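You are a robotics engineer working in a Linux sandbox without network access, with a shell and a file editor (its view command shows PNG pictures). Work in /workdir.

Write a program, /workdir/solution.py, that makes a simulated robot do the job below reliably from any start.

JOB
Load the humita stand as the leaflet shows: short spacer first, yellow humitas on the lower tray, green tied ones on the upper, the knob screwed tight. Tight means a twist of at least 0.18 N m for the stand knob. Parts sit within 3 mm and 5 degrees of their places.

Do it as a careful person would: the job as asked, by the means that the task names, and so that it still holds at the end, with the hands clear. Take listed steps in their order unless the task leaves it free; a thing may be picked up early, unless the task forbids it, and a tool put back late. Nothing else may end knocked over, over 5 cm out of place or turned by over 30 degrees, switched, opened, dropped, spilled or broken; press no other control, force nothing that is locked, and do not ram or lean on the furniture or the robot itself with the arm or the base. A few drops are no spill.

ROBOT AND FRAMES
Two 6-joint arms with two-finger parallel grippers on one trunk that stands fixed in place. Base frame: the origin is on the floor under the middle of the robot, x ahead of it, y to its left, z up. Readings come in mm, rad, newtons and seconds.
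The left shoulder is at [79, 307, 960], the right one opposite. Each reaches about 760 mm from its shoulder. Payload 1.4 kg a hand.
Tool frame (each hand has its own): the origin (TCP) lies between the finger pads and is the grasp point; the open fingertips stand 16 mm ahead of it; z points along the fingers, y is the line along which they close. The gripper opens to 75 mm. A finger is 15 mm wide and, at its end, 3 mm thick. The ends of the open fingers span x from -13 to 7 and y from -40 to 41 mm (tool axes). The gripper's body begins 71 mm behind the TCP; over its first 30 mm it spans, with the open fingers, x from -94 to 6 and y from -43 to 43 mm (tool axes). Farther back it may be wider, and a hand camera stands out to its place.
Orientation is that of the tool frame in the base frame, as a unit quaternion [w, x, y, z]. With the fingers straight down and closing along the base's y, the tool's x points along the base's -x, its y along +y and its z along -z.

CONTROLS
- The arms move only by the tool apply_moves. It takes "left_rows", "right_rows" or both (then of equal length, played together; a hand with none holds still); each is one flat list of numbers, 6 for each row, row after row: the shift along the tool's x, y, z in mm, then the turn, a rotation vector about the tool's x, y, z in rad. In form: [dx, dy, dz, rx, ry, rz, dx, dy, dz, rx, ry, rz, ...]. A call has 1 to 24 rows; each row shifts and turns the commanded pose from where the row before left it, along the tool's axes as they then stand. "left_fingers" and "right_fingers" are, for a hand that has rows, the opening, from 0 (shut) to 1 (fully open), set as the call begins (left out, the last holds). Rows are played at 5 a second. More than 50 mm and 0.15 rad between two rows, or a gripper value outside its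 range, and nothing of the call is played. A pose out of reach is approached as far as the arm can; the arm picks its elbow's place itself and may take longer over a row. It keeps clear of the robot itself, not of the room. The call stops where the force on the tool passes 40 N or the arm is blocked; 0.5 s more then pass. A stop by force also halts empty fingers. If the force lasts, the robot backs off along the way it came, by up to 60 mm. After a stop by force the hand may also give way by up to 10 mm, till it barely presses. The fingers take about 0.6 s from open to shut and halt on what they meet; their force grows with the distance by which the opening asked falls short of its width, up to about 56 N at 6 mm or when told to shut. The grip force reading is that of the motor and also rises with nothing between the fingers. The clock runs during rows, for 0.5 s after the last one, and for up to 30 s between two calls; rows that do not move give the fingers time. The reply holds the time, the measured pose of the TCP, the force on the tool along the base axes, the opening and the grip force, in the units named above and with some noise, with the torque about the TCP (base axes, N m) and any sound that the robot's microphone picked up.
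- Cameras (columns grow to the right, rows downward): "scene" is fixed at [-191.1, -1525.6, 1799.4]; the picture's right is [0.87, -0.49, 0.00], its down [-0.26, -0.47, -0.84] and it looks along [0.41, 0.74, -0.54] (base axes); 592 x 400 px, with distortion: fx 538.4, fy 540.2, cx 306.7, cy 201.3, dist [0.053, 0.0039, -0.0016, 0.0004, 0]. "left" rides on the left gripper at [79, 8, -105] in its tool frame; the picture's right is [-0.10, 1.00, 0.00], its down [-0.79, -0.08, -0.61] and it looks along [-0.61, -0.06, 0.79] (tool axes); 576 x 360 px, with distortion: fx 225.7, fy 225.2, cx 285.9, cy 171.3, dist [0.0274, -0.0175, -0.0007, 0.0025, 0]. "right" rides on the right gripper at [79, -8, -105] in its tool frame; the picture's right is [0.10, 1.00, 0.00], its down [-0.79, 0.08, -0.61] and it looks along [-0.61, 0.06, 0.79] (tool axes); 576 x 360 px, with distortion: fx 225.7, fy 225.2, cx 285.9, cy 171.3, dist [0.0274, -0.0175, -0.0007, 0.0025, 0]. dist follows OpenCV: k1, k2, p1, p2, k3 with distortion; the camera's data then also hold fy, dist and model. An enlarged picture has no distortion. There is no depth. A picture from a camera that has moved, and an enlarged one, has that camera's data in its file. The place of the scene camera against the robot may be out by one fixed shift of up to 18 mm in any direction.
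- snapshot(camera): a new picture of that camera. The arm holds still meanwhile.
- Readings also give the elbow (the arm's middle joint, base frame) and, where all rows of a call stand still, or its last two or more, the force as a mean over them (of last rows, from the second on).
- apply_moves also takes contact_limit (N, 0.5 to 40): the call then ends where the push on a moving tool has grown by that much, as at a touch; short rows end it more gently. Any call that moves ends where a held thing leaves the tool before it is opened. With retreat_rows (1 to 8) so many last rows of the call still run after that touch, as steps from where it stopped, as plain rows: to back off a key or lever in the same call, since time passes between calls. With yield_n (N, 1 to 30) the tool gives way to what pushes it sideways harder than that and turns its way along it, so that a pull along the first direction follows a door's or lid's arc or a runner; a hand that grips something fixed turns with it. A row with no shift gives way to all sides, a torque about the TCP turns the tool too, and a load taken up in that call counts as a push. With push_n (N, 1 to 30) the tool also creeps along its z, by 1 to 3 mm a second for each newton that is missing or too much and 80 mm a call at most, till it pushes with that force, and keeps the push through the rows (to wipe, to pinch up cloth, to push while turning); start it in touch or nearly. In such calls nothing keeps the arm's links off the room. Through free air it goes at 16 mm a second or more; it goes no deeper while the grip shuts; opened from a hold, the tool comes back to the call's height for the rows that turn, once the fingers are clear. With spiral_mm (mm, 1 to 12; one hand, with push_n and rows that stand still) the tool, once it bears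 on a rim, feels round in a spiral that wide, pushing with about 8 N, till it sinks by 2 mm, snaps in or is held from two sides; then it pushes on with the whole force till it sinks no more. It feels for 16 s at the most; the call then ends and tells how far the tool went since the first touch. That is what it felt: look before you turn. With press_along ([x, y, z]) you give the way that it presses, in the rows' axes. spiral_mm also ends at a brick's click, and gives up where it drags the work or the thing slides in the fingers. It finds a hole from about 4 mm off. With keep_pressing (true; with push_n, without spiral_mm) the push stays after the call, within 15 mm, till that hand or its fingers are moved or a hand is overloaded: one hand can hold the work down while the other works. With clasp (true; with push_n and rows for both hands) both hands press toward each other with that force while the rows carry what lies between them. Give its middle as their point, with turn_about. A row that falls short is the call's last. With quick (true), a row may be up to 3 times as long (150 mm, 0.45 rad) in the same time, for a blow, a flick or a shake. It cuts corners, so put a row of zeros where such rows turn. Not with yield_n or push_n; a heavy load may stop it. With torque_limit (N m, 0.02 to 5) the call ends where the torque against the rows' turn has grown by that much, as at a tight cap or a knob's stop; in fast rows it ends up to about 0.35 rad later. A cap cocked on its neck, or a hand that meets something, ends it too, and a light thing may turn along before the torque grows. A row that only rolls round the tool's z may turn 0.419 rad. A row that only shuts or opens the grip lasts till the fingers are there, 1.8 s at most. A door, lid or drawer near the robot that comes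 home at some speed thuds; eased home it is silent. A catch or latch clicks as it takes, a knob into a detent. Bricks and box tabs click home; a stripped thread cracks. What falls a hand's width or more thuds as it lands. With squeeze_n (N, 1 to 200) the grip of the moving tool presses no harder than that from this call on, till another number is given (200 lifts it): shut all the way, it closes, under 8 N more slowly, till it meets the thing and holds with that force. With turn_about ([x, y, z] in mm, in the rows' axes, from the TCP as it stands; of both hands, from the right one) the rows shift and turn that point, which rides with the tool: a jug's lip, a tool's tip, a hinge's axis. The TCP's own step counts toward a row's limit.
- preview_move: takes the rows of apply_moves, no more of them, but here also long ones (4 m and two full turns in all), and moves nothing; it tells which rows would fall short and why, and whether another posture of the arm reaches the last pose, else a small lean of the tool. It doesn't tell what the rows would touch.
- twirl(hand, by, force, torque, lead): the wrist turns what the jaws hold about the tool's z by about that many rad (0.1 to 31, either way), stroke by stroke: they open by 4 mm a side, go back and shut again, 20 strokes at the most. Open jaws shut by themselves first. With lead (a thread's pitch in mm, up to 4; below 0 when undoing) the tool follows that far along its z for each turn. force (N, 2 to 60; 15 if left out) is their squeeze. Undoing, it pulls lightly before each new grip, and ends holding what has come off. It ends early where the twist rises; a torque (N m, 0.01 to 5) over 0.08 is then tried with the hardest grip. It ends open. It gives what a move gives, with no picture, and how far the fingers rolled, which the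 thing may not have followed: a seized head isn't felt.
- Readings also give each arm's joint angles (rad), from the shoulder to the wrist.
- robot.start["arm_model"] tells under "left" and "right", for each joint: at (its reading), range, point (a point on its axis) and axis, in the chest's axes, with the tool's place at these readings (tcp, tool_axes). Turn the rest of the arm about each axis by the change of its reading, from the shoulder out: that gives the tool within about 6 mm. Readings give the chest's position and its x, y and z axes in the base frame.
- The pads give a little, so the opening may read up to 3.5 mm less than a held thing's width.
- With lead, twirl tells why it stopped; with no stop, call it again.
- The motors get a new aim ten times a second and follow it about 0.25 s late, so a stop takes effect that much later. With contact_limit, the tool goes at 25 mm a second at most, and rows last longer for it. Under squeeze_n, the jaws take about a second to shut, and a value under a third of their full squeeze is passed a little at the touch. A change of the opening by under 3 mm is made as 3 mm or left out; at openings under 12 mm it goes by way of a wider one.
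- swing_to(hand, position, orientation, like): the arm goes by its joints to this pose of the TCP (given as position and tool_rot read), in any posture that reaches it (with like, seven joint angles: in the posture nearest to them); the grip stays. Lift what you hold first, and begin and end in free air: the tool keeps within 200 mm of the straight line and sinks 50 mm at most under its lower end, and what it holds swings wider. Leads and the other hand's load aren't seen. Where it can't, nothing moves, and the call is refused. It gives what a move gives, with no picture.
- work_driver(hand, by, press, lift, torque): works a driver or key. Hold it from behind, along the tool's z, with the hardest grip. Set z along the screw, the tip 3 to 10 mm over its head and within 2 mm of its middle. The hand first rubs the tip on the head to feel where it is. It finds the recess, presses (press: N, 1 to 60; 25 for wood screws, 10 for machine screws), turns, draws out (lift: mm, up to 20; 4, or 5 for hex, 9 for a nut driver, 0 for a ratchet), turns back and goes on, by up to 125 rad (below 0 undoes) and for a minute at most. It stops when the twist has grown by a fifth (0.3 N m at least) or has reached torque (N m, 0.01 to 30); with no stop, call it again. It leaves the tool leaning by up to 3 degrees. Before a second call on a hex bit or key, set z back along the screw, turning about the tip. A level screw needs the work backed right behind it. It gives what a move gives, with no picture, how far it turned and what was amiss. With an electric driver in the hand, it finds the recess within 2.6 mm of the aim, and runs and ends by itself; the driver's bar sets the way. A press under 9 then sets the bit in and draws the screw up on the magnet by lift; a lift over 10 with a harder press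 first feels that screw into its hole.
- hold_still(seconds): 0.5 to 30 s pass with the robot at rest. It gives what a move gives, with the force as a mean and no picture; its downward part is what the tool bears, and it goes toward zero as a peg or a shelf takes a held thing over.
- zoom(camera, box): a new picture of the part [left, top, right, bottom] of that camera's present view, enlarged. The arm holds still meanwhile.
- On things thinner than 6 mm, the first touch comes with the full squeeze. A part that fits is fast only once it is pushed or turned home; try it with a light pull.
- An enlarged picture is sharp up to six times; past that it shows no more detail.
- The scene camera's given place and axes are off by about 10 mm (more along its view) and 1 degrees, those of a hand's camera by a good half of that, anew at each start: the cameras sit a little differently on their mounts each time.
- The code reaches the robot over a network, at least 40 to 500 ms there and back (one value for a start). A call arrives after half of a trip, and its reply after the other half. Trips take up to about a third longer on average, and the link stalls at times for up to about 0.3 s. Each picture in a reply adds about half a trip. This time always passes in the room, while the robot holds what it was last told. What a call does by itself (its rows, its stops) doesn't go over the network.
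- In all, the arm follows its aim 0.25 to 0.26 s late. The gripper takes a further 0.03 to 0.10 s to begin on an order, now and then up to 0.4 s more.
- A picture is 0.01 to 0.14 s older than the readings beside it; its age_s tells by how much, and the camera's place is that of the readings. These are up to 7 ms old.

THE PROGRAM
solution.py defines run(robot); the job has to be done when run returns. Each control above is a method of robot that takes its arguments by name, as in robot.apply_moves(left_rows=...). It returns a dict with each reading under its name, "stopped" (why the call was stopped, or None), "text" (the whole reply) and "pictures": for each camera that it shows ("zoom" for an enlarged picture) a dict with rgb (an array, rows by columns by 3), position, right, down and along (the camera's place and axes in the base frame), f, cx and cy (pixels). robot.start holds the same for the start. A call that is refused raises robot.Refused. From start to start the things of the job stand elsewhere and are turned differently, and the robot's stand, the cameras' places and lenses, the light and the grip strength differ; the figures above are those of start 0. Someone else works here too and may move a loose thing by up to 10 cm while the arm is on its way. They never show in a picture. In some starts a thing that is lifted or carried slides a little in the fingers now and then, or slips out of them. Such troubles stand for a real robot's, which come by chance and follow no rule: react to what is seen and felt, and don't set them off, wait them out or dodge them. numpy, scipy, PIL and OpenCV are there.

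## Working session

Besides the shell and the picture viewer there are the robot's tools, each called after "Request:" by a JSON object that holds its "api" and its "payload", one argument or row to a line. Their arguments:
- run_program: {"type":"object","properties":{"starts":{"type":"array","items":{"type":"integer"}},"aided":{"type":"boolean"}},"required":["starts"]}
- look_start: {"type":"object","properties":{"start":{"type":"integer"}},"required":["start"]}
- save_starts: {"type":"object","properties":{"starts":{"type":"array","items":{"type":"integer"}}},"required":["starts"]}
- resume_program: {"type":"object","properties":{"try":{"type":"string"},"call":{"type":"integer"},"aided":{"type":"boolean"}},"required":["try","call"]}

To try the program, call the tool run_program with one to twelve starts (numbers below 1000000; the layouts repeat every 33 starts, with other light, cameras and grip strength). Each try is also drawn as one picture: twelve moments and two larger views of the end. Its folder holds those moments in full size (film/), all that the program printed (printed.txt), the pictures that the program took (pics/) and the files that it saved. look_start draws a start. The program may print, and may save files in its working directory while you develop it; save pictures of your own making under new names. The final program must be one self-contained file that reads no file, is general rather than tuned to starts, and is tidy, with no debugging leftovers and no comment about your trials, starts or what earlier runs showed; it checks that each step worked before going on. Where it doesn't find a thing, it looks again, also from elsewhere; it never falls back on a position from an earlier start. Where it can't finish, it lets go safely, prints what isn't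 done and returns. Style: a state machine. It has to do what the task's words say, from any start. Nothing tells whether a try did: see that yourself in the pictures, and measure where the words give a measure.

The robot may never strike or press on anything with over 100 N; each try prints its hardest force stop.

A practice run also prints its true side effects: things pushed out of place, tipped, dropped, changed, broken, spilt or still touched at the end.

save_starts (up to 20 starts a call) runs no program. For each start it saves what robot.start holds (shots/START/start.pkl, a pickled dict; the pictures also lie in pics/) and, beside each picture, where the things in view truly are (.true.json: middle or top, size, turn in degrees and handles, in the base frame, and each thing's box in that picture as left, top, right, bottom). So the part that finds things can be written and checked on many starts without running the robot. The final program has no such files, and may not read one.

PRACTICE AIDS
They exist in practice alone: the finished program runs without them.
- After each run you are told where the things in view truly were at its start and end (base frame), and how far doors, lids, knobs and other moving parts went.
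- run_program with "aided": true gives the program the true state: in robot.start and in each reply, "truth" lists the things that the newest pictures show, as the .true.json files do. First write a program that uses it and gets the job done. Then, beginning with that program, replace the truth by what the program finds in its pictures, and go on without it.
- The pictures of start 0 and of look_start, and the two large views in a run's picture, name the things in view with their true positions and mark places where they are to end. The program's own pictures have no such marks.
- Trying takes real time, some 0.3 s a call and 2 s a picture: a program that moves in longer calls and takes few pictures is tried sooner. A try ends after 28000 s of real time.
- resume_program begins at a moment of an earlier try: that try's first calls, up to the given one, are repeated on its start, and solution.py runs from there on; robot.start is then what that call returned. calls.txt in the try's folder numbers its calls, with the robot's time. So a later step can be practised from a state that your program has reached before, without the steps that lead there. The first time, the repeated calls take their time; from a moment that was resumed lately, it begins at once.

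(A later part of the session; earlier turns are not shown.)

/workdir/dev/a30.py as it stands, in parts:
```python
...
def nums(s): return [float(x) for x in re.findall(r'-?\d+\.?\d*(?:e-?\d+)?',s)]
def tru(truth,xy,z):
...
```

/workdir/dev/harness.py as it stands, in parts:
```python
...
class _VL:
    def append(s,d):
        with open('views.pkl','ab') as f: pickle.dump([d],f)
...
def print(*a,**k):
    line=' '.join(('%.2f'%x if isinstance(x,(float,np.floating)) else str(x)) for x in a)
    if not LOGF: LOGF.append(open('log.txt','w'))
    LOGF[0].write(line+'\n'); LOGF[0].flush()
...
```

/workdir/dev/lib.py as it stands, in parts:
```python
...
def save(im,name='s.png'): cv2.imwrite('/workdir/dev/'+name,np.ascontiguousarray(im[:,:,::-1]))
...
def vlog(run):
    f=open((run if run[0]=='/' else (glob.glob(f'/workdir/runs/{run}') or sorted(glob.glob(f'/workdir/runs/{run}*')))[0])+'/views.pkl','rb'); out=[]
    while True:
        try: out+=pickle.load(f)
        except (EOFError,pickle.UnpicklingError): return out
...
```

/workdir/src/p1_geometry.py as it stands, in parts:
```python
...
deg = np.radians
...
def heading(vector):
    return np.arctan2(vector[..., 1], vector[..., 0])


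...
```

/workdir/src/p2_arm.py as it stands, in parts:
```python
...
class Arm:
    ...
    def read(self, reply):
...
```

```bash
cd /workdir; cat > dev/cl.sh <<'EOF'
#!/bin/bash
# condensed log
grep -E "^==|Trouble|EXC|POCKET|#### end|#### .*(recover|tighten|review)|things|knob gap|Not done" runs/$1/log.txt | sed -e 's/  */ /g' -e 's/ humita//' -e 's/#### call/#/' -e 's/real.*cpu [0-9]*//' -e 's/\.[0-9]\([] ]\)/\1/g' | cut -c1-${2:-120}
EOF
chmod +x dev/cl.sh; for s in 11 14; do echo "=========== $s"; dev/cl.sh 028_start$s 230 | head -60; done
```

```text
=========== 11
 things bo(302,-172) bo(320,305) tr(521,448) tr(541,-339) fo(566,56) ye(271,112) ye(323,450) ye(320,265) ye(502,239) gr(302,-157) gr(322,-415) gr(410,-75) gr(526,-87) kn(412,118) lo(262,26) sh(343,94) missing [] spot [442. -48.]
== aside green right tilt 10 cost 0 from [409 -74 739] to [ 305. -270. 746.] yaw 0
== aside green right tilt 15 cost 0 from [525 -86 740] to [ 425. -480. 740.] yaw -30
== foot left tilt 40 cost 0 from [566 56 739] to [442. -48. 740.] yaw -8
== short spacer left tilt 40 cost 0 from [343 93 739] to [445 -47. 754. ] yaw -8
== tray left tilt 40 cost 0 from [521 448 740] to [445 -46 776. ] yaw -98
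== yellow right tilt 20 cost 0 from [271 112 743] to [518 -57 779] yaw 82
 POCKET [1 2] 0.57
== yellow right tilt 20 cost 0 from [516 -54 777] to [518 -56 779] yaw 82
Trouble: the yellow is not in the hand
# 256 t=447  recover
 things bo(302,-172) bo(320,305) tr*(445,-46) fo*(445,-46) sh*(445,-46) tr(541,-340) ye(322,450) ye(320,265) ye(502,239) ye(330,472) gr(301,-157) gr(321,-416) gr(306,-270) gr(423,-481) kn(411,118) lo(261,26) missing [] spot [444 -
== yellow left tilt 45 cost 1 from [501 239 739] to [517 -55 779] yaw -98
Trouble: the yellow is not in the hand
# 325 t=553  recover
 things bo(302,-172) bo(320,305) tr*(444,-46) fo*(444,-46) sh*(444,-46) tr(541,-340) ye(323,449) ye(320,265) ye(511,235) ye(331,477) gr(301,-157) gr(424,-480) gr(322,-416) gr(306,-270) kn(412,117) lo(262,25) missing [] spot [443 -
== yellow left tilt 45 cost 1 from [510 235 739] to [517 -55 779] yaw -98
Trouble: the yellow is not where it was
# 364 t=606  recover
 things bo(302,-172) bo(320,305) tr*(444,-45) fo*(444,-45) sh*(444,-45) tr(541,-340) ye(500,143) ye(323,450) ye(320,265) ye(317,422) gr(301,-157) gr(424,-480) gr(322,-416) gr(306,-270) kn(412,117) lo(262,26) missing [] spot [443 -
== yellow right tilt 35 cost 1 from [499 143 739] to [517 -56 779. ] yaw 82
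 POCKET [1 0] -1.38
== yellow left tilt 10 cost 0 from [320 264 746] to [453 27 778] yaw -8
 POCKET [ 2 -0] -0.42
== yellow left tilt 10 cost 0 from [457 25 777] to [455. 26 779] yaw -8
Trouble: the left arm was stopped: stopped in row 5 (left hand): the held thing left the tool; the commanded pose is now the measured one
# 457 t=727  recover
Trouble: the yellow is not in the hand
# 459 t=729  recover
 things bo(302,-172) bo(320,305) tr*(444,-46) fo*(444,-46) sh*(444,-46) ye*(518,-55) tr(541,-340) ye(323,450) ye(317,422) ye(331,478) gr(301,-157) gr(424,-480) gr(321,-416) gr(306,-270) kn(412,117) lo(262,25) missing [] spot [445.
== yellow left tilt 10 cost 0 from [316 422 746. ] to [453 27 779] yaw -8
 POCKET [ 2 -0] -0.03
== yellow left tilt 10 cost 0 from [457 26. 777] to [454 26 779] yaw -8
 POCKET [-1 0] 0.07
== yellow left tilt 30 cost 0 from [322 449 745] to [ 434 -121 780] yaw -8
Trouble: the yellow is not where it was
# 547 t=842  recover
 things bo(302,-172) bo(320,305) tr*(445,-48) fo*(445,-48) sh*(445,-48) ye*(518,-56) ye*(453,27) tr(542,-340) gr(301,-157) gr(322,-416) gr(306,-271) gr(424,-481) kn(412,118) lo(262,26) missing ['yellow'] spot [444 -47]
Trouble: no way to move the yellow
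# 613 t=935  recover
 things bo(302,-172) bo(320,305) tr*(445,-48) fo*(445,-48) sh*(445,-48) ye*(519,-56) ye*(453,27) tr(541,-340) gr(301,-157) gr(305,-270) gr(321,-415) gr(423,-481) kn(412,118) lo(261,26) missing ['yellow'] spot [444 -47]
Trouble: no way to move the yellow
# 679 t=1031  recover
 things bo(302,-172) bo(320,305) tr*(445,-47) fo*(445,-47) sh*(445,-47) ye*(519,-56) ye*(453,27) tr(542,-339) gr(301,-157) gr(306,-270) gr(321,-416) gr(424,-481) kn(412,118) lo(262,26) missing ['yellow'] spot [444 -47]
Trouble: no way to move the yellow
# 745 t=1125  recover
 things bo(302,-172) bo(320,305) tr*(445,-48) fo*(445,-48) sh*(445,-48) ye*(519,-56) ye*(453,27) tr(541,-340) gr(301,-157) gr(305,-270) gr(321,-416) gr(424,-481) kn(412,117) lo(261,26) missing ['yellow'] spot [444 -47]
Trouble: no way to move the yellow
# 811 t=1220  recover
 things bo(302,-172) bo(320,305) tr*(445,-48) fo*(445,-48) sh*(445,-48) ye*(519,-56) ye*(453,27) tr(541,-339) gr(301,-157) gr(305,-270) gr(322,-416) gr(423,-480) kn(412,118) lo(262,26) missing ['yellow'] spot [444 -47]
Trouble: no way to move the yellow
# 877 t=1314  recover
 things bo(302,-172) bo(320,305) tr*(444,-47) fo*(444,-47) sh*(444,-47) ye*(518,-56) ye*(453,27) tr(541,-339) gr(301,-157) gr(305,-270) gr(321,-416) gr(424,-480) kn(411,118) lo(261,26) missing ['yellow'] spot [444 -47]
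Trouble: no way to move the yellow
# 943 t=1408  recover
 things bo(302,-172) bo(320,305) tr*(445,-47) fo*(445,-47) sh*(445,-47) ye*(519,-56) ye*(453,27) tr(541,-339) gr(301,-157) gr(322,-415) gr(306,-270) gr(424,-480) kn(411,118) lo(261,26) missing ['yellow'] spot [444 -47]
Trouble: no way to move the yellow
# 1009 t=1502  recover
 things bo(302,-172) bo(320,305) tr*(444,-47) fo*(444,-47) sh*(444,-47) ye*(518,-56) ye*(453,27) tr(542,-340) gr(301,-157) gr(322,-415) gr(306,-270) gr(424,-480) kn(412,117) lo(262,26) missing ['yellow'] spot [444 -47]
Trouble: no way to move the yellow
=========== 14
 things bo(349,269) bo(352,-235) tr(571,370) tr(569,-329) fo(536,-40) ye(393,114) ye(321,400) ye(351,229) ye(479,145) gr(340,-108) gr(295,-412) gr(330,-286) gr(352,-197) kn(373,-15) lo(316,60) sh(569,116) missing [] spot [514. -72
== foot left tilt 40 cost 0 from [535 -40 739] to [514. -72. 740.] yaw -14
Trouble: the foot is not where it was
# 133 t=255  recover
 things bo(349,269) bo(352,-235) tr(571,371) tr(568,-329) fo(596,-120) ye(393,114) ye(321,400) ye(351,230) ye(480,146) gr(340,-107) gr(295,-411) gr(330,-286) gr(352,-197) kn(372,-15) lo(317,60) sh(569,116) missing [] spot [514. -7
== foot right tilt 40 cost 0 from [ 595 -120 740. ] to [514. -72. 740.] yaw -14
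== short spacer left tilt 40 cost 0 from [568 116 739] to [514. -71 754. ] yaw -14
== tray left tilt 40 cost 0 from [570 370 740] to [514 -71 776. ] yaw -14
== yellow right tilt 35 cost 0 from [393 113 745] to [586 -87 779] yaw 76
 POCKET [-2. 0] -0.77
== yellow left tilt 25 cost 0 from [351. 229 746] to [530 1 780. ] yaw -13
 POCKET [ 3 -1] -0.26
Trouble: no way to move the yellow
# 298 t=576  recover
 things bo(349,269) bo(352,-235) tr*(513,-72) fo*(513,-72) ye*(585,-92) sh*(513,-72) tr(568,-329) ye(321,399) ye(480,145) ye(482,119) gr(340,-107) gr(295,-411) gr(330,-286) gr(352,-197) kn(372,-15) lo(316,60) missing [] spot [513 
== yellow left tilt 25 cost 0 from [321 399 746. ] to [532. 0 779] yaw -14
 POCKET [ 4 -1] 0.01
== yellow left tilt 25 cost 0 from [536 -2 777] to [531 0 780] yaw -14
 POCKET [ 4 -2] 0.37
Trouble: no way to move the yellow
# 387 t=719  recover
 things bo(349,269) bo(352,-235) tr*(514,-72) fo*(514,-72) ye*(585,-92) sh*(514,-72) tr(569,-329) ye(480,145) gr(296,-411) gr(340,-108) gr(330,-285) gr(352,-197) kn(372,-15) lo(316,60) missing ['yellow'] spot [513 -72. ]
Trouble: no way to move the yellow
# 454 t=838  recover
 things bo(349,269) bo(352,-235) tr*(515,-72) fo*(515,-72) ye*(586,-92) sh*(515,-72) tr(569,-329) ye(480,145) gr(295,-412) gr(340,-108) gr(330,-286) gr(352,-197) kn(372,-15) lo(316,60) missing ['yellow'] spot [514 -72]
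Trouble: no way to move the yellow
# 520 t=954  recover
 things bo(349,269) bo(352,-235) tr*(514,-72) fo*(514,-72) ye*(586,-92) sh*(514,-72) tr(569,-329) ye(479,145) ye(481,119) ye(476,178) gr(340,-108) gr(295,-412) gr(330,-286) gr(352,-197) kn(373,-15) lo(316,60) missing [] spot [514 
== yellow left tilt 25 cost 0 from [481 119 739] to [532 0 779] yaw 166
 POCKET [-3 -3. ] -6.12
== yellow left tilt 30 cost 0 from [538 2 777] to [534 0 779] yaw 164
Trouble: the left arm was stopped: stopped in row 5 (left hand): the held thing left the tool; the commanded pose is now the measured one
# 593 t=1080  recover
 things bo(349,269) bo(352,-235) tr*(514,-72) fo*(514,-72) ye*(585,-94) sh*(514,-72) tr(568,-329) ye(509,82) ye(489,91) ye(479,70) gr(340,-107) gr(295,-411) gr(330,-286) gr(352,-197) kn(373,-15) lo(316,60) missing [] spot [514 -71
== aside green right tilt 10 cost 0 from [ 339 -107 746. ] to [ 395. -435. 740.] yaw -15
== aside knob left tilt 25 cost 0 from [372 -14 739] to [ 335. -105. 746.] yaw -15
== aside knob right tilt 25 cost 0 from [ 334 -105 745] to [ 335. -105. 746.] yaw -15
== aside knob right tilt 25 cost 0 from [ 334 -103 745] to [ 335. -105. 746.] yaw -15
== aside knob right tilt 25 cost 0 from [ 334 -101 745] to [ 335. -105. 746.] yaw -15
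== aside knob right tilt 25 cost 0 from [ 331. -104 745] to [ 335. -105. 746.] yaw -15
== aside knob right tilt 25 cost 0 from [ 334 -101 745] to [ 335. -105. 746.] yaw -15
== aside knob right tilt 25 cost 0 from [ 333 -103 745] to [ 335. -105. 746.] yaw -15
== aside knob right tilt 25 cost 0 from [ 334 -102 745] to [ 335. -105. 746.] yaw -15
== aside knob right tilt 25 cost 0 from [ 332 -104 745] to [ 335. -105. 746.] yaw -15
== aside knob right tilt 25 cost 0 from [ 333. -101 745] to [ 335. -105. 746.] yaw -15
== aside knob right tilt 25 cost 0 from [ 335 -101 745] to [ 335. -105. 746.] yaw -15
== aside knob right tilt 25 cost 0 from [ 335 -102 745] to [ 335. -105. 746.] yaw -15
== aside knob right tilt 25 cost 0 from [ 335 -102 745] to [ 335. -105. 746.] yaw -15
== aside knob right tilt 25 cost 0 from [ 332 -103 745] to [ 335. -105. 746.] yaw -15
== aside knob right tilt 25 cost 0 from [ 334 -105 745] to [ 335. -105. 746.] yaw -15
== aside knob right tilt 25 cost 0 from [ 335. -104 745] to [ 335. -105. 746.] yaw -15
== aside knob right tilt 25 cost 0 from [ 336 -103 745] to [ 335. -105. 746.] yaw -15
== aside knob right tilt 25 cost 0 from [ 334 -102 745] to [ 335. -105. 746.] yaw -15
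== aside knob right tilt 25 cost 0 from [ 335. -102. 745] to [ 335. -105. 746.] yaw -15
== aside knob right tilt 25 cost 0 from [ 333 -104 745] to [ 335. -105. 746.] yaw -15
== aside knob right tilt 25 cost 0 from [ 335 -102 745] to [ 335. -105. 746.] yaw -15
== aside knob right tilt 25 cost 0 from [334 -99 745] to [ 335. -105. 746.] yaw -15
== aside knob right tilt 25 cost 0 from [ 335 -103 745] to [ 335. -105. 746.] yaw -15
== aside knob right tilt 25 cost 0 from [ 335 -103 745] to [ 335. -105. 746.] yaw -15
== aside knob right tilt 25 cost 0 from [ 333 -103. 745] to [ 335. -105. 746.] yaw -15
```

```bash
cd /workdir; for s in 15 16 18; do echo "=========== $s"; dev/cl.sh 028_start$s 130 | grep -v things | uniq -c -w 30| cut -c6- | head -64; done
```

```text
=========== 15
 1 == aside green right tilt 10 cost 0 from [ 423 -139 745] to [ 455. -165. 746.] yaw 15
 1 == aside long spacer right tilt 25 cost 0 from [457 -50 739] to [ 545. -150. 740.] yaw -15
 1 == aside green left tilt 15 cost 0 from [471 114 745] to [560. 240. 740.] yaw 180
 1 == aside knob left tilt 25 cost 0 from [498 22 739] to [545. 165. 740.] yaw 15
 1 == aside short spacer right tilt 40 cost 0 from [579 -62 740. ] to [ 530. -210. 740.] yaw 15
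 1 == foot right tilt 65 cost 0 from [703 -47 739] to [434. 24. 740.] yaw 4
 1 == short spacer right tilt 35 cost 0 from [ 528 -209 740] to [436 24 754. ] yaw 63
 1 == tray right tilt 45 cost 0 from [ 683 -314 740] to [436 24 776. ] yaw 3
 1 == yellow left tilt 25 cost 0 from [423 444 741] to [510 27 779] yaw -87
 1  POCKET [0 1] -0.34
 1 == yellow left tilt 20 cost 0 from [435 227 746. ] to [438 -53 779] yaw -177
 1  POCKET [-2 -2] 0.05
 1 == yellow right tilt 10 cost 0 from [443. -51 778] to [440 -54 779] yaw -177
 1  POCKET [2. 2] 0.86
 1 == yellow right tilt 10 cost 0 from [437 -52 778] to [439 -49 780] yaw -177
 1  POCKET [1 1] 0.47
 1 == yellow left tilt 10 cost 0 from [483 335 745] to [433 99. 780] yaw -178
 1  POCKET [-2 -1. ] -0.72
 1 == yellow left tilt 10 cost 0 from [434. 96 778] to [431 95 779. ] yaw -177
 1  POCKET [0 0] -0.02
 1 == yellow left tilt 40 cost 0 from [634 130 739] to [360 17 778] yaw 93
 1  POCKET [-1. -0] -0.36
 1 == long spacer right tilt 25 cost 0 from [ 544 -149 740] to [436 23 806. ] yaw 3
 1 == tray left tilt 45 cost 0 from [701 379 740] to [434 21 842. ] yaw -86
 1 Trouble: the left arm was stopped: stopped in row 8 (left hand): the arm was blocked; the commanded pose is now the measured one
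 1 # 505 t=878  recover
 1 == tray left tilt 45 cost 0 from [701. 379 740] to [435 21 842. ] yaw -86
 1 Trouble: the left arm was stopped: stopped in row 8 (left hand): the arm was blocked; the commanded pose is now the measured one
 1 # 554 t=956  recover
 1 Trouble: the left arm was stopped on its way: stopped in row 7 (left hand): the arm was blocked; the commanded pose is now the mea
 1 # 556 t=960  recover
 1 Trouble: the left arm was stopped on its way: stopped in row 4 (left hand): the arm was blocked; the commanded pose is now the mea
 1 # 558 t=962  recover
 1 Trouble: the left arm was stopped on its way: stopped in row 4 (left hand): the arm was blocked; the commanded pose is now the mea
 1 # 560 t=966  recover
 1 Trouble: the left arm was stopped on its way: stopped in row 4 (left hand): the arm was blocked; the commanded pose is now the mea
 1 # 562 t=968  recover
 1 Trouble: the left arm was stopped on its way: stopped in row 4 (left hand): the arm was blocked; the commanded pose is now the mea
 1 # 564 t=972  recover
 1 Trouble: the left arm was stopped on its way: stopped in row 4 (left hand): the arm was blocked; the commanded pose is now the mea
 1 # 566 t=974  recover
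 1 Trouble: the left arm was stopped on its way: stopped in row 4 (left hand): the arm was blocked; the commanded pose is now the mea
 1 # 568 t=978  recover
 1 == tray left tilt 45 cost 0 from [703 379 740] to [434 21 842. ] yaw -86
 1 Trouble: the left arm was stopped: stopped in row 8 (left hand): the arm was blocked; the commanded pose is now the measured one
 1 # 621 t=1059  recover
 1 Trouble: the left arm was stopped on its way: stopped in row 6 (left hand): the arm was blocked; the commanded pose is now the mea
 1 # 623 t=1063  recover
 1 Trouble: the left arm was stopped on its way: stopped in row 7 (left hand): the arm was blocked; the commanded pose is now the mea
 1 # 625 t=1066  recover
 1 Trouble: the left arm was stopped on its way: stopped in row 4 (left hand): the arm was blocked; the commanded pose is now the mea
 1 # 627 t=1070  recover
 1 Trouble: the left arm was stopped on its way: stopped in row 4 (left hand): the arm was blocked; the commanded pose is now the mea
 1 # 629 t=1072  recover
 1 Trouble: the left arm was stopped on its way: stopped in row 4 (left hand): the arm was blocked; the commanded pose is now the mea
 1 Not done: tray, green, knob, tightening the knob
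 1 Trouble: the left arm was stopped on its way: stopped in row 4 (left hand): the arm was blocked; the commanded pose is now the mea
 1 #### end call 633 t=1078 real 2516 done False troubles 16
=========== 16
 1 == aside green left tilt 10 cost 0 from [322 -53 740] to [500. 135. 740.] yaw -30
 1 == aside knob right tilt 25 cost 0 from [ 405 -120 740] to [ 440. -270. 740.] yaw -30
 1 == aside green right tilt 10 cost 0 from [ 406 -197 744] to [ 365. -420. 746.] yaw -15
 1 == foot right tilt 35 cost 0 from [ 554 -133 740. ] to [362. -80. 740.] yaw -9
 1 == short spacer left tilt 40 cost 0 from [470 14 739] to [362 -79 754. ] yaw -39
 1 == tray left tilt 40 cost 0 from [595 289. 740] to [362 -79 776. ] yaw -9
 1 == yellow left tilt 10 cost 0 from [335 338 743] to [374 -5 779. ] yaw 171
 1  POCKET [-0 0] 1.25
 1 == yellow right tilt 25 cost 0 from [374 133 746] to [436 -91 779] yaw 81
 1  POCKET [0 0] 0.17
 1 == yellow left tilt 30 cost 0 from [369 211 746] to [ 351 -153 779] yaw -9
 1  POCKET [1 0] -0.48
 1 == yellow left tilt 45 cost 1 from [633 -4 739] to [288 -68 778] yaw -99
 1  POCKET [-1 -1] 0.35
 1 == long spacer left tilt 25 cost 0 from [567 62 739] to [362 -79 806. ] yaw -24
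 1 == tray right tilt 40 cost 0 from [ 597 -347 740] to [362 -79. 842. ] yaw 81
 1 == green right tilt 10 cost 0 from [ 362 -328. 746. ] to [436 -90 845] yaw 81
 1  POCKET [ 1 -0] -0.01
 1 == green left tilt 10 cost 0 from [498 136 740] to [374 -6 845] yaw -9
 1  POCKET [ 2 -0] 0.09
 1 Trouble: no way to move the green
 1 # 446 t=785  recover
 1 Trouble: no way to move the green
 1 # 513 t=886  recover
 1 == green right tilt 10 cost 0 from [ 364 -543 743] to [373 -6 845] yaw -8
 1  POCKET [1 0] 0.16
 1 == green right tilt 10 cost 0 from [ 363 -420 745] to [ 351 -153 845] yaw 171
 1  POCKET [-1 -1] 0.10
 1 == green right tilt 10 cost 0 from [ 353 -151 848] to [ 351 -153 845] yaw 172
 1 Trouble: the right arm was stopped: stopped in row 5 (right hand): the held thing left the tool; the commanded pose is now the mea
 1 # 598 t=1017  recover
 1 Trouble: the green is not in the hand
 1 # 600 t=1019  recover
 1 == green right tilt 10 cost 0 from [ 352 -152 849] to [ 351 -153 845] yaw 171
 1 Trouble: the right arm was stopped: stopped in row 5 (right hand): the held thing left the tool; the commanded pose is now the mea
 1 # 676 t=1129  recover
 1 Trouble: the green is not in the hand
 1 # 678 t=1131  recover
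 1 == green right tilt 10 cost 0 from [ 352 -152 849. ] to [ 351 -153 845] yaw 171
 1 Trouble: the right arm was stopped: stopped in row 5 (right hand): the held thing left the tool; the commanded pose is now the mea
 1 # 753 t=1239  recover
 1 Trouble: the green is not in the hand
 1 # 755 t=1242  recover
 1 == green right tilt 10 cost 0 from [ 352 -152 849] to [ 351 -153 845] yaw 171
 1  POCKET [-2 -0] -0.22
 1 == green right tilt 10 cost 0 from [ 354 -153 848] to [ 351 -153 845] yaw 172
 1 Trouble: the green is not in the hand
 1 # 853 t=1384  recover
 1 == green right tilt 10 cost 0 from [ 352 -157 847] to [ 351. -153 845] yaw 171
 1 Trouble: the right arm was stopped: stopped in row 5 (right hand): the held thing left the tool; the commanded pose is now the mea
 1 # 928 t=1492  recover
 1 Trouble: the green is not in the hand
 1 # 930 t=1494  recover
 1 == green right tilt 10 cost 0 from [ 353 -157. 847] to [ 351. -153 845] yaw 171
 1  POCKET [-2 -1] 0.64
 1 == green right tilt 10 cost 0 from [ 354 -152 848] to [ 351 -153 845] yaw 171
 1 Trouble: the right arm was stopped: stopped in row 4 (right hand): the held thing left the tool; the commanded pose is now the mea
 1 # 1026 t=1629  recover
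 1 Trouble: the green is not in the hand
 1 # 1028 t=1631  recover
 1 == green right tilt 10 cost 0 from [ 353 -152 848] to [ 351 -153 845] yaw 171
 1 Trouble: the right arm was stopped: stopped in row 5 (right hand): the held thing left the tool; the commanded pose is now the mea
 1 # 1103 t=1739  recover
 1 Trouble: the green is not in the hand
=========== 18
 1 == aside long spacer left tilt 25 cost 0 from [488 -46. 739] to [485. 105. 740.] yaw 15
 1 == aside knob right tilt 40 cost 0 from [ 658 -146. 740] to [ 575. -240. 740.] yaw 0
 1 == foot left tilt 55 cost 0 from [658 25 740] to [522. -64. 740.] yaw -13
 1 == short spacer right tilt 45 cost 0 from [542 78 740. ] to [525 -63 754. ] yaw -28
 1 == tray left tilt 40 cost 0 from [654 299 740] to [525 -64 776. ] yaw -12
 1 == yellow right tilt 40 cost 1 from [402 47 745] to [596 -79 779] yaw 78
 1 Trouble: a pose is out of reach
 1 # 238 t=428  recover
 1 == yellow right tilt 45 cost 3 from [408 155 746] to [598. -79. 779] yaw 78
 1  POCKET [ 0 -2] -2.36
 1 == yellow right tilt 50 cost 1 from [599 -79 776] to [597 -79 779] yaw 78
 1  POCKET [-2 -1] 3.31
 1 == yellow right tilt 50 cost 1 from [599 -81 778] to [598 -79. 780] yaw 78
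 1  POCKET [-1 1. ] 0.84
 1 == yellow left tilt 25 cost 0 from [364 220 746] to [539 9 779] yaw -12
 1  POCKET [ 0 -0] -1.51
 1 == yellow right tilt 10 cost 0 from [401 45. 745. ] to [ 509 -137 780] yaw -12
 1  POCKET [-0 -1] -0.17
 1 == yellow left tilt 25 cost 0 from [354 340 745] to [452 -48 779] yaw 78
 1  POCKET [ 0 -0] -1.18
 1 == long spacer right tilt 35 cost 0 from [485 103 740. ] to [525 -63 806. ] yaw -12
 1 == tray right tilt 40 cost 0 from [ 632 -403 740] to [525 -63 842. ] yaw 78
 1 == green right tilt 50 cost 1 from [ 411 -272 746] to [597 -79 845] yaw 78
 1  POCKET [ 1 -2] -1.40
 1 Trouble: no way to move the green
 1 # 517 t=867  recover
 1 == green right tilt 50 cost 1 from [ 404. -465 740] to [597 -79 846] yaw 78
 1  POCKET [ 2 -3] -1.92
 1 Trouble: no way to move the green
 1 # 606 t=995  recover
 1 == green right tilt 55 cost 1 from [600 -80 843] to [597 -80 846] yaw 78
 1  POCKET [-0 -1] 0.91
 1 == green left tilt 35 cost 0 from [ 366 -156 745] to [540 8 846] yaw -12
 1  POCKET [ 0 -3] -0.27
 1 == green left tilt 30 cost 0 from [539 5 844] to [539 8 846] yaw -12
 1 Trouble: the green is not in the hand
 1 # 743 t=1194  recover
 1 == green left tilt 30 cost 0 from [542 7 843] to [540 8 846] yaw 168
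 1  POCKET [-1. 1] -0.31
 1 Trouble: no way to move the green
 1 # 835 t=1326  recover
 1 Trouble: no way to move the green
 1 # 902 t=1424  recover
 1 == green right tilt 15 cost 0 from [ 416 -358 746. ] to [ 508 -136 846. ] yaw -12
 1  POCKET [2 0] -1.12
 1 == green right tilt 15 cost 0 from [ 510 -136 845] to [ 508 -136 845] yaw -12
 1  POCKET [-0 0] 0.48
 1 == green right tilt 10 cost 0 from [ 439 -349 745] to [451 -48 846] yaw 78
 1 Trouble: the green is not where it was
 1 # 976 t=1526  recover
 1 Trouble: no way to move the green
 1 # 1042 t=1619  recover
 1 Trouble: no way to move the green
 1 # 1108 t=1712  recover
 1 Trouble: no way to move the green
 1 # 1174 t=1806  recover
 1 Trouble: no way to move the green
 1 # 1240 t=1899  recover
 1 Trouble: no way to move the green
 1 # 1306 t=1992  recover
 1 Trouble: no way to move the green
 1 # 1372 t=2085  recover
 1 Trouble: no way to move the green
 1 # 1438 t=2178  recover
```

```bash
cd /workdir; for s in 17; do echo "=========== $s"; dev/cl.sh 028_start$s 130 | grep -E "Trouble|knob|#"; done; for s in 2 8; do echo "=========== $s"; dev/cl.sh 028_start$s 190 | grep -v things| tail -22; done; grep -c . runs/028_start2/log.txt; grep -A200 "tighten" runs/028_start2/log.txt | cut -c1-130 | head -50
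```

```text
=========== 17
== knob right tilt 30 cost 0 from [ 530 -257. 739] to [554 -87 872. ] yaw -3
 knob gap 6.48 (np.float64(0.8173076923076923), np.float64(0.7428571428571429)) stefo 556,-86,813 -108 | stetr 557,-86,857 -108 | 
# 529 t=850  tighten
 knob gap 6.46 (np.float64(0.8571428571428571), np.float64(0.7)) stefo 556,-86,813 -108 | stetr 557,-86,857 -108 | stetr 556,-86,7
 knob gap -1.15 (np.float64(0.8155339805825242), np.float64(0.7357142857142858)) stefo 556,-86,813 -108 | stetr 557,-86,857 -108 |
# 648 t=1189  review
#### end call 661 t=1203 real 3883 done True troubles 0
=========== 2
== green right tilt 35 cost 0 from [ 327 -388 745] to [425 80 845] yaw -72
 POCKET [-0 0] 0.55
== knob right tilt 40 cost 0 from [389 0 739] to [496 104. 872. ] yaw 2
 knob gap 6.92 (np.float64(0.8181818181818182), np.float64(0.7071428571428572)) stefo 506,106,813 -162 | stetr 506,106,791 -72 | stetr 506,106,857 -72 | stakn 506,106,896 114 
# 671 t=1169  tighten
 knob gap 7.27 (np.float64(0.8653846153846154), np.float64(0.7428571428571429)) stefo 506,106,813 -162 | stetr 506,106,791 -72 | stetr 506,106,857 -72 | stakn 506,106,896 114 
 knob gap -0.42 (np.float64(0.839622641509434), np.float64(0.7571428571428571)) stefo 506,106,813 -162 | stetr 506,106,791 -72 | stetr 506,106,857 -72 | stakn 506,106,888 161 
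# 792 t=1501  review
 POCKET [0 1] 0.23
 POCKET [ 1 -1] -0.53
 POCKET [-1 -1] -0.20
 POCKET [-1 2] 0.69
== green left tilt 15 cost 0 from [476 173 845] to [474 175 845. ] yaw 18
 POCKET [ 5 -3] -1.48
== green left tilt 15 cost 1 from [480 171 845] to [474 173 844] yaw 17
 POCKET [1 0] 0.56
# 846 t=1570  review
 POCKET [0 1] 0.21
 POCKET [ 1 -1] -0.33
 POCKET [-1 -1] 0.02
 POCKET [-1 -0] 0.57
#### end call 859 t=1587 real 4697 done True troubles 2
=========== 8
 POCKET [-2 -1] 2.74
== green right tilt 55 cost 1 from [ 645 -204 843] to [ 642 -203 845] yaw 138
 POCKET [ 1 -0] -0.87
== green right tilt 50 cost 0 from [ 551 -680 740] to [ 646 -309 845] yaw -133
 POCKET [-0 -0] 0.94
== green right tilt 15 cost 0 from [ 452 -500 746. ] to [ 537 -207 845] yaw 47
 POCKET [ 0 -0] -0.08
== green right tilt 25 cost 0 from [ 463 -377 745] to [ 541 -313 845] yaw -43
 POCKET [ 2 -0] 0.56
== green right tilt 15 cost 0 from [ 543 -314 845] to [ 541 -313 845] yaw -43
 POCKET [-0 -0] -0.58
== knob right tilt 30 cost 0 from [ 440 -136 740. ] to [ 593 -258 872. ] yaw -26
 knob gap 6.94 (np.float64(0.8666666666666667), np.float64(0.75)) stefo 599,-264,813 -41 | stetr 599,-264,857 -44 | stetr 599,-264,791 -41 | stakn 599,-264,896 -122 
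# 913 t=1385  tighten
 knob gap 6.79 (np.float64(0.8623853211009175), np.float64(0.7785714285714286)) stefo 599,-264,813 -41 | stetr 599,-264,857 -44 | stetr 599,-264,791 -41 | stakn 599,-264,896 -122 
 knob gap -0.41 (np.float64(0.8269230769230769), np.float64(0.7428571428571429)) stefo 599,-264,813 -41 | stetr 599,-264,857 -44 | stetr 599,-264,791 -41 | stakn 599,-264,888 -51 
# 1036 t=1734  review
 POCKET [1 0. ] -0.48
 POCKET [-1 0] -0.23
 POCKET [-0 -0] -0.96
 POCKET [0 0] 1.70
#### end call 1049 t=1748 real 5192 done True troubles 4
372
#### call 671 t=1169 real 2807 cpu 80 tighten
  tray 674 [ 0.1  0.2 -0.9] [ 0.2  0.  -0.1] 62 z 101.7 tilt 0.2
  knob gap 7.27 (np.float64(0.8653846153846154), np.float64(0.7428571428571429)) stefo 506,106,813 -162  | stetr 506,106,791 -72  
  roll 680 144 [-0.8 -1.5 -2.7] Mz 0.07 w 35.00 
  roll 686 144 [-0.8 -0.8 -0.9] Mz 0.14 w 34.50 
  roll 692 144 [-0.5  0.  -1.6] Mz 0.09 w 35.00 
  roll 698 144 [-0.5 -0.1 -1.1] Mz 0.12 w 34.80 
  roll 704 144 [-0.1  0.1 -0.9] Mz 0.08 w 34.80 
  roll 710 144 [-0.3 -0.5 -0.3] Mz 0.08 w 35.00 
   [715 apply_moves] {'stopped': 'stopped in row 4 (left hand): the torque grew by the amount asked; the commanded pose is now the
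  roll 715 144 [-0.1  0.5  0. ] Mz -0.09 w 34.50 stopped in row 4 (left hand): the torque grew by the amount asked; the commanded 
  roll 719 123 [-0.   0.2  0.4] Mz 0.09 w 34.50 
  roll 725 144 [-0.4 -0.2  0.4] Mz 0.08 w 35.00 
   [730 apply_moves] {'stopped': 'stopped in row 4 (left hand): the torque grew by the amount asked; the commanded pose is now the
  roll 730 144 [0.1 0.9 0.4] Mz -0.10 w 35.00 stopped in row 4 (left hand): the torque grew by the amount asked; the commanded pos
  roll 734 124 [-0.2 -0.2  0.6] Mz 0.10 w 34.80 
  roll 740 144 [-0.3  0.5  0.6] Mz 0.10 w 34.50 
  roll 746 144 [-0.2  0.4 -0.3] Mz 0.08 w 35.00 
  roll 752 144 [-0.3 -0.6  1.1] Mz 0.09 w 34.50 
   [757 apply_moves] {'stopped': 'stopped in row 4 (left hand): the torque grew by the amount asked; the commanded pose is now the
  roll 757 144 [0.6 1.3 1.9] Mz -0.11 w 35.00 stopped in row 4 (left hand): the torque grew by the amount asked; the commanded pos
  roll 761 123 [-0.2 -0.6  2. ] Mz 0.11 w 35.00 
  roll 766 90 [ 0.2 -0.1 -0. ] Mz 0.08 w 35.00 
  roll 782 12 [ 0.5 -0.2  2.7] Mz 0.23 w 34.50 
  seated 5.83 of 5.81 now +0 free 0.09 0.23 False
  roll 783 4 [ 0.2 -0.2  2.7] Mz 0.25 w 34.50 
  seated 5.83 of 5.81 now +4 free 0.09 0.25 False
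  roll 784 4 [ 0.3 -0.2  2.6] Mz 0.26 w 34.50 
  seated 5.83 of 5.81 now +8 free 0.09 0.26 False
  roll 785 4 [ 0.3 -0.2  2.7] Mz 0.31 w 34.50 
  seated 5.83 of 5.81 now +12 free 0.09 0.31 False
  roll 786 4 [ 0.3 -0.3  2.7] Mz 0.43 w 34.50 
  seated 5.83 of 5.81 now +16 free 0.09 0.43 True
  tray 791 [ 0.   0.1 -0. ] [-0.1 -0.1 -0.2] 60 z 101.6 tilt 0.1
  knob gap -0.42 (np.float64(0.839622641509434), np.float64(0.7571428571428571)) stefo 506,106,813 -162  | stetr 506,106,791 -72  
#### call 792 t=1501 real 4462 cpu 82 review
  tray 794 [ 0.3 -1.1  0.1] [-0. -0. -0.] 92 z 101.8 tilt 0.1
  meas 795 [ 1.   0.5 -0. ] [ 0.5 -1.3 -0.3] 0.99
  POCKET [0.3 1.2] 0.23
  tray 797 [ 0.3  1.8 -0.2] [0.  0.1 0.2] 38 z 101.5 tilt 0.1
  meas 798 [ 0.3 -0.9 -0.1] [-0.4  2.3 -0.3] 1.00
  POCKET [ 1.3 -1.8] -0.53
  tray 800 [ 0.5 -0.9  0.1] [-0.2  0.   0. ] 55 z 101.6 tilt 0.1
  meas 801 [-1.  -0.3 -0.1] [-1.1 -1.2  1.3] 0.99
  POCKET [-1.6 -1.5] -0.20
  tray 803 [-0.2  0.5  0.1] [ 0.1  0.1 -0. ] 92 z 101.7 tilt 0.1
  meas 804 [ 0.6 -0.8  0.1] [ 1.5 -0.1  0.8] 0.97
  POCKET [-1.7  2.3] 0.69
#### call 804 t=1513 real 4489 cpu 83 choose
== green humita left tilt 15 cost 0.8 from [476.4 173.4 845.4] to [474.1 175.1 845. ] yaw 18
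```

```bash
cd /workdir; for s in 5 6 11 14 18; do grep -B9 -E "^Trouble: (the yellow humita is not in|the green humita is not in|.*held thing left)" runs/028_start$s/log.txt | grep -E "^==|gripped|inhand|Trouble|unsettled" | sed -e 's/  */ /g' | cut -c1-150; echo; done | head -70
```

```text
== green humita left tilt 25 cost 0.7 from [498.8 -27.9 844. ] to [499. -30.4 846.2] yaw -48
 unsettled 535 [-3.1 1.8 -2.6] [0.7 1.1 0. ] q [-0.64, 0.92, 0.94, 0.8, 0.09, 0.15] lag [ 5.4 23.2 -5.8 8.2 12.6 16.7]
 gripped 536 55.00 4.30 [3.8 0.1 3.2] [ 0.3 -1.3 0. ]
Trouble: the left arm was stopped: stopped in row 5 (left hand): the held thing left the tool; the commanded pose is now the measured one
Trouble: the green humita is not in the hand

== yellow humita right tilt 50 cost 1.5 from [ 622.1 -118. 777.2] to [ 621. -115.3 779.3] yaw 71
 gripped 273 54.90 4.10 [ 0.5 -0.1 2.8] [-0.4 0.5 0. ]
Trouble: the right arm was stopped: stopped in row 5 (right hand): the held thing left the tool; the commanded pose is now the measured one
Trouble: the yellow humita is not in the hand

== yellow humita right tilt 20 cost 0.7 from [516.3 -54.4 777.5] to [518.2 -56.4 779.2] yaw 82
 gripped 253 46.40 6.60 [ 0.8 -0. 4.4] [-0.2 -0.2 -0. ]
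 inhand 255 NONE [ 6.7 42.9] w 27.70 tilt [2]
Trouble: the yellow humita is not in the hand
== yellow humita left tilt 45 cost 1.2 from [501.6 239.2 739.7] to [517.6 -55.8 779.1] yaw -98
 gripped 324 43.20 6.00 [1. 0.1 2. ] [ 0.2 -0.4 0. ]
Trouble: the yellow humita is not in the hand
== yellow humita left tilt 10 cost 0.5 from [457.2 25.9 777.2] to [455. 26.7 779.9] yaw -8
 gripped 456 55.10 4.20 [1.6 0. 4.2] [ 0.2 -0.2 0. ]
Trouble: the left arm was stopped: stopped in row 5 (left hand): the held thing left the tool; the commanded pose is now the measured one
Trouble: the yellow humita is not in the hand

== yellow humita left tilt 30 cost 0.7 from [538.6 2.6 777.5] to [534.4 0.6 779.5] yaw 164
 gripped 592 45.50 4.60 [-1.6 0. -1. ] [ 0.1 0.3 -0. ]
Trouble: the left arm was stopped: stopped in row 5 (left hand): the held thing left the tool; the commanded pose is now the measured one

== green humita left tilt 30 cost 0.7 from [539.7 5.3 844.2] to [539.9 8.4 846.5] yaw -12
 gripped 742 46.50 6.60 [-0.7 -0.1 0.9] [-0.2 -0.1 -0. ]
Trouble: the green humita is not in the hand
```

```bash
cd /workdir; cat > dev/a31.py <<'EOF'
exec(open('/workdir/dev/a30.py').read().split('rows=[]')[0])
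rows=[]
for run in sorted(glob.glob('/workdir/runs/028*')+glob.glob('/workdir/runs/027*')+glob.glob('/workdir/runs/026*')):
    try: V={d['n']:d for d in vlog(run.split('/')[-1])}
    except Exception: continue
    cur=None
    for line in open(run+'/log.txt'):
        if line.startswith('=='):
            cur=dict(head=line.strip(),inh=[],tray=[]); m=re.search(r'from \[(.*?)\] to \[(.*?)\] yaw (-?\d+)',line); cur['from']=nums(m[1]); cur['to']=nums(m[2]); cur['yaw']=float(m[3]); cur['tilt']=float(re.search(r'tilt (-?\d+)',line)[1]); cur['side']='L' if ' left ' in line else 'R'
        elif cur is None: continue
        elif line.startswith('  inhand'): cur['inh'].append(nums(line))
        elif line.startswith('  release'): cur['rel']=nums(line)
        elif line.startswith('  tray'): cur['tray'].append((('NONE' in line),nums(line)))
        elif line.startswith('  meas'): cur['n']=int(line.split()[1])
        elif line.startswith('  POCKET') and 'rel' in cur and 'done' not in cur:
            cur['done']=1; p=np.array(nums(line)); d=V[cur['n']]
            if cur['from'][2]>760 or cur['rel'][2]>7: continue
            tray=max((t for t in d['things'] if t[0]=='tray' and t[2]),key=lambda t:t[1][2,3])[1]
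            t=tru(d['truth'],np.array(cur['to'][:2])-tray[:2,3],tray[2,3]) if d['truth'] else None
            if t is None or t[3]>2: continue
            a=heading(np.array(cur['to'][:2])-tray[:2,3]); flip=np.cos(deg(cur['yaw'])-a-np.pi/2)<0
            if flip: t[:2]*=-1
            g=V[int(cur['inh'][-1][0])]['held'][1]; s=1 if g[1,1]>0 else -1
            out=np.cos(deg(cur['yaw'])+np.pi/2-a)*s  # +1 if outward is the tool's left
            rel=np.array(cur['rel'][:2])*s; tt=t[:2]*s; pp=p[:2]*s
            inh=np.sum([i[1:4] for i in cur['inh'] if len(i)>8],0)*(s,s,1) if any(len(i)>8 for i in cur['inh']) else np.zeros(3)
            rows.append(np.r_[cur['tilt'],cur['side']=='L',out,tt-rel,pp-rel,pp-tt,inh,cur['tray'][0][0],t[5],cur['rel'][2]])
R=np.array(rows); np.save('/tmp/R.npy',R)
for name,m in (('all',R[:,0]>-99),('tilt<=15',R[:,0]<=15),('20-35',(R[:,0]>15)&(R[:,0]<=35)),('>=40',R[:,0]>35),('left',R[:,1]==1),('right',R[:,1]==0),('out left',R[:,2]>0),('out right',R[:,2]<0),('notray',R[:,12]==1)):
    print(name,m.sum(),'true-rel',R[m,3:5].mean(0),R[m,3:5].std(0),'meas-rel',R[m,5:7].mean(0),R[m,5:7].std(0),'meas-true',R[m,7:9].mean(0),R[m,7:9].std(0),'inh',R[m,9:12].mean(0),R[m,9:12].std(0))
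print(np.corrcoef(R[:,[3,4,9,10,11,14]].T))
EOF
python dev/a31.py 2>&1 | sed 's/  */ /g'
```

```text
/workdir/dev/a31.py:30: RuntimeWarning: Mean of empty slice.
 print(name,m.sum(),'true-rel',R[m,3:5].mean(0),R[m,3:5].std(0),'meas-rel',R[m,5:7].mean(0),R[m,5:7].std(0),'meas-true',R[m,7:9].mean(0),R[m,7:9].std(0),'inh',R[m,9:12].mean(0),R[m,9:12].std(0))
numpy/_core/_methods.py:136: RuntimeWarning: invalid value encountered in divide
 ret = um.true_divide(
numpy/_core/_methods.py:222: RuntimeWarning: Degrees of freedom <= 0 for slice
 ret = _var(a, axis=axis, dtype=dtype, out=out, ddof=ddof,
numpy/_core/_methods.py:180: RuntimeWarning: invalid value encountered in divide
 arrmean = um.true_divide(arrmean, div, out=arrmean,
numpy/_core/_methods.py:211: RuntimeWarning: invalid value encountered in divide
 ret = um.true_divide(
all 58 true-rel [ 0.32 -0.1 ] [1.2 0.94] meas-rel [ 0.51 -0.11] [1.39 1.04] meas-true [ 0.19 -0.01] [0.73 0.63] inh [ 0.8 0.04 -0.48] [1.35 0.29 1.33]
tilt<=15 16 true-rel [0.93 0.22] [1.16 0.58] meas-rel [1.24 0.16] [0.89 0.57] meas-true [ 0.31 -0.06] [0.69 0.63] inh [-0.42 0.02 0.45] [0.7 0.32 0.67]
20-35 25 true-rel [0.39 0.05] [0.95 0.92] meas-rel [0.79 0.11] [1.12 1.07] meas-true [0.4 0.06] [0.54 0.63] inh [ 0.64 0.03 -0.59] [0.84 0.22 0.93]
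>=40 17 true-rel [-0.34 -0.63] [1.22 1.03] meas-rel [-0.57 -0.7 ] [1.48 1.1 ] meas-true [-0.23 -0.07] [0.83 0.6 ] inh [ 2.19 0.07 -1.19] [1.14 0.33 1.72]
left 25 true-rel [0.25 0.19] [1. 0.82] meas-rel [0.68 0. ] [1.21 0.95] meas-true [ 0.44 -0.18] [0.64 0.62] inh [ 0.88 -0.03 -0.74] [1.29 0.33 1. ]
right 33 true-rel [ 0.38 -0.32] [1.32 0.97] meas-rel [ 0.38 -0.2 ] [1.5 1.1] meas-true [0. 0.12] [0.74 0.6 ] inh [ 0.74 0.09 -0.28] [1.39 0.24 1.5 ]
out left 25 true-rel [ 0.46 -0.29] [1.18 0.85] meas-rel [ 0.63 -0.26] [1.35 1.05] meas-true [0.17 0.03] [0.84 0.68] inh [ 0.41 0.04 -0.35] [1.14 0.31 1.55]
out right 33 true-rel [0.22 0.04] [1.2 0.98] meas-rel [ 0.43 -0. ] [1.41 1.02] meas-true [ 0.2 -0.04] [0.63 0.58] inh [ 1.09 0.04 -0.57] [1.42 0.27 1.12]
notray 0 true-rel [nan nan] [nan nan] meas-rel [nan nan] [nan nan] meas-true [nan nan] [nan nan] inh [nan nan nan] [nan nan nan]
[[ 1. 0.13 -0.51 0.23 0.1 -0.08]
 [ 0.13 1. -0.33 -0.09 0.22 0.03]
 [-0.51 -0.33 1. 0. -0.47 -0.01]
 [ 0.23 -0.09 0. 1. -0.09 -0.02]
 [ 0.1 0.22 -0.47 -0.09 1. -0.16]
 [-0.08 0.03 -0.01 -0.02 -0.16 1. ]]
```

```bash
cd /workdir; f() { sed -e 's/  */ /g' -e 's/; the commanded pose is now the measured one//' | cut -c1-${1:-170}; }; sed -n '/^== tray left tilt 45 cost 0.[0-9] from \[701/,/^#### call 50[0-9] .*survey/p' runs/028_start15/log.txt | head -20 | f 220; echo; grep -B7 "does not get to" runs/028_start8/log.txt | f 200; echo; grep -m2 -B7 "out of reach" runs/028_start9/log.txt | f;  grep -m1 -B7 "out of reach" runs/028_start18/log.txt | f; sed -n '/^#### call 443 /,/^#### call 470 /p' runs/028_start9/log.txt | f 200
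```

```text
== tray left tilt 45 cost 0.1 from [701.2 379.8 740.2] to [434.9 21.8 842. ] yaw -86
 meas 497 [-0.2 0.4 -0. ] [-0.4 0.5 4. ] 176
 meas 499 [1.2 0.4 0. ] [0. 0. 0.1] 120
 gripped 504 26.20 50.10 [-2.5 -0.8 -6.2] [-0.5 -0. -0.8]
 [505 apply_moves] {'stopped': 'stopped in row 8 (left hand): the arm was blocked'}
 send stop 505 stopped in row 8 (left hand): the arm was blocked; q [0.08, 1.19, 0.9, 0.24, -0.21, -0.2] c [[0.08, 1.09, 0.89, 0.17, -0.22, -0.2]]
Trouble: the left arm was stopped: stopped in row 8 (left hand): the arm was blocked
#### call 505 t=878 real 2077 cpu 72 recover
 inhand 508 [0.9 0.2 0.1] [ 0.6 -0.8 0.3] 101 [] w 26.20 tilt [1]
#### call 514 t=890 real 2106 cpu 72 survey
 things bo(449,-245) bo(438,269) tr*(435,22) fo*(435,22) ye*(510,26) ye*(430,96) ye*(438,-54) ye*(361,16) lo*(435,22) sh*(435,22) tr(701,379) gr(473,-327) gr(454,-166) gr(560,241) gr(520,-501) kn(552,164) missing [] spot
#### call 539 t=920 real 2175 cpu 75 search_stand
 tray 541 [1.3 1.5 0.2] [ 0.1 0.2 -0.7] 87 z 36.5 tilt 0.0
#### call 541 t=926 real 2185 cpu 75 choose
 edges 546 [-1.1 -1.5 0.4] [ 0. 0. -0.2] 0.39
== tray left tilt 45 cost 0.1 from [701. 379.2 740.2] to [435.1 21.8 842. ] yaw -86
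 meas 548 [ 0.6 0.8 -0. ] [-0.4 0.5 4.6] 182
 meas 550 [0.7 0.4 0. ] [0. 0. 0.1] 121
 gripped 553 26.20 50.20 [-0.2 0.1 0.6] [0.3 0.2 0.1]
 [554 apply_moves] {'stopped': 'stopped in row 8 (left hand): the arm was blocked'}

 edges 260 [-0.7 0.8 -0. ] [-0. 0. 0.] 0.29
#### call 260 t=462 real 1146 cpu 79 choose
 edges 264 [-0.1 -0. -0.2] [-0. -0. 0.2] 0.48
== tray right tilt 45 cost 0.0 from [ 682.4 -449.1 740.1] to [ 593. -258.4 776. ] yaw 49
 meas 266 [ 0.4 0.4 -0. ] [ 0.4 0.6 -10.2] 190
 meas 268 [ 0.8 -0. 0. ] [ 0. 0. -0.1] 111
 unsettled 275 [-1.9 0.6 -5.5] [ 0.2 0.6 -0.1] q [-0.19, 1.22, 0.94, 0.22, 0.22, 0.18] lag [ 3.6 31.7 -15.9 7.2 14.6 11.3]
Trouble: the hand does not get to the tray
--
 meas 601 [0.1 0.1 0. ] [ 0. 0. -0.2] 189
#### call 601 t=948 real 2249 cpu 97 choose
 edges 606 [ 0.3 -0.2 0.1] [-0. 0. -0.3] 0.45
== tray right tilt 50 cost 0.1 from [635.4 29.7 740. ] to [ 593.3 -258.3 842. ] yaw -42
 meas 608 [ 1. -0.5 0. ] [ 0. 0. -0.1] 164
 meas 610 [-0.8 1. 0. ] [0. 0. 0.2] 95
 unsettled 617 [-4.3 -2. -5.9] [-0.1 1.1 0.1] q [0.47, 1.28, 0.86, 0.16, -0.21, -0.2] lag [ 2.1 40.7 -50.1 25.4 -11.6 8.2]
Trouble: the hand does not get to the tray
--
 tray 647 [-0.6 0.3 -0.1] [-0. -0. 0.2] 89 z 35.9 tilt 0.1
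#### call 647 t=1014 real 2391 cpu 101 choose
 edges 651 [ 0. -0.1 0.1] [0. 0. 0.5] 0.40
== tray right tilt 50 cost 0.1 from [635.5 29.2 740.5] to [ 592.8 -258.6 842. ] yaw -41
 meas 653 [ 0.4 0.4 -0. ] [-0. 0.4 -0.4] 159
 meas 655 [-0.3 0.4 0. ] [0. 0. 0.1] 89
 unsettled 662 [-4.3 -2.3 -5.8] [-0.1 1.2 -0.2] q [0.47, 1.28, 0.86, 0.16, -0.21, -0.19] lag [ -1.4 40. -45.9 20.7 -7.6 8.1]
Trouble: the hand does not get to the tray

#### call 103 t=162 real 473 cpu 46 choose
== aside green humita right tilt 15 cost 1.3 from [ 393.7 -214.6 745. ] to [ 500. -570. 740.] yaw 135
 meas 106 [-1.1 -2.5 -1. ] [-2.3 -6.3 3. ] 1.00
 meas 108 [1.2 1.2 1.5] [ 1.5 4.8 -3.6] 0.99
 gripped 112 44.00 6.00 [ 0.2 -0. 1.1] [-0.1 0.3 0. ]
 inhand 114 [ 1.2 -0.6 2.1] [ 0. 6.4 -0.8] [100. 62.9] w 44.00 tilt [7]
 inhand 116 [-0.2 0.1 0.1] [-0. 1.2 -0.4] [100. 62.9] w 44.00 tilt [2]
Trouble: a pose is out of reach
--
#### call 148 t=259 real 711 cpu 75 choose
== aside green humita right tilt 15 cost 1.2 from [ 393.8 -215.3 745.4] to [ 500. -570. 740.] yaw 135
 meas 151 [-1.4 -2.4 -1.4] [-2.8 -6.6 3. ] 0.98
 meas 153 [2.2 1.2 1.6] [ 1.6 5.1 -3.3] 0.99
 gripped 156 44.00 8.30 [ 0.7 -0. 2.3] [-0. -0.4 -0. ]
 inhand 158 [ 0.6 -0.7 2.2] [ 0. 6.6 -0.6] [100. 60.] w 44.00 tilt [7]
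 inhand 160 [-0.3 0.1 0.1] [-0. 1.3 -0.4] [100. 61.4] w 44.00 tilt [2]
Trouble: a pose is out of reach
== yellow humita right tilt 40 cost 1.8 from [402.7 47.4 745.2] to [596.8 -79.8 779.7] yaw 78
 meas 226 [ 0.4 -0.6 0.8] [ 1.3 1.8 -0.1] 1.00
 meas 228 [0.1 0.5 0.1] [ 0.2 -0.9 0.1] 1.00
 gripped 232 43.10 6.40 [ 3. -0.2 2.9] [-0.6 -0.7 -0. ]
 inhand 234 [ 1.3 0.5 -0. ] [ 0. -1.8 -0.4] [97.8 65.7] w 43.10 tilt [1, 11]
 inhand 237 [ 1. 0. -0.2] [ 0.1 -0.2 0. ] [95.7 65.7] w 43.10 tilt [2, 11]
 tray 238 [1.3 1.4 0.1] [ 0. -0.1 0.2] 139 z 36.5 tilt 0.0
Trouble: a pose is out of reach
#### call 443 t=865 real 2036 cpu 177 choose
== yellow humita right tilt 10 cost 0.1 from [353.2 -20.8 746.1] to [ 533.3 -209.4 779.2] yaw 63
 meas 445 [-0.5 0.9 0.1] [-0.1 -0. 0.1] 1.00
 meas 447 [-0.1 -0. 0.1] [ 0. -0.1 -0.1] 1.00
 gripped 450 43.30 4.90 [ 1.2 -0.1 2.2] [-0.2 -0.2 -0. ]
 inhand 452 [-0.7 -0.2 0. ] [ 0. -0.9 0.1] [100. 61.4] w 43.30 tilt [1]
 inhand 455 [ 0.8 -0.2 -0.6] [ 0.1 -0.2 -0.1] [100. 61.4] w 43.30 tilt [1]
 tray 456 [ 0.7 -0.3 0.2] [ 0. -0. 0.1] 148 z 36.1 tilt 0.0
 unsettled 465 [3. 0.6 4.6] [ 0.3 -0. 0.1] q [0.21, 1.01, 0.96, 1.04, -0.19, -0.91] lag [ 6.3 -36. 50.3 -35.6 14.5 11.2]
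 release [ 1.9 -2.4 8.6] [ 0.1 -0.3 0.1]
 tray 469 [-0.2 -0.4 0.5] [ 1.7 -0.2 0.3] 76 z 36.7 tilt 1.7
 meas 470 [ 1.8 -2.7 0.1] [-3.4 -1.9 -2. ] 1.00
 POCKET [ 3.8 -5.1] -1.97
#### call 470 t=906 real 2144 cpu 178 choose
```

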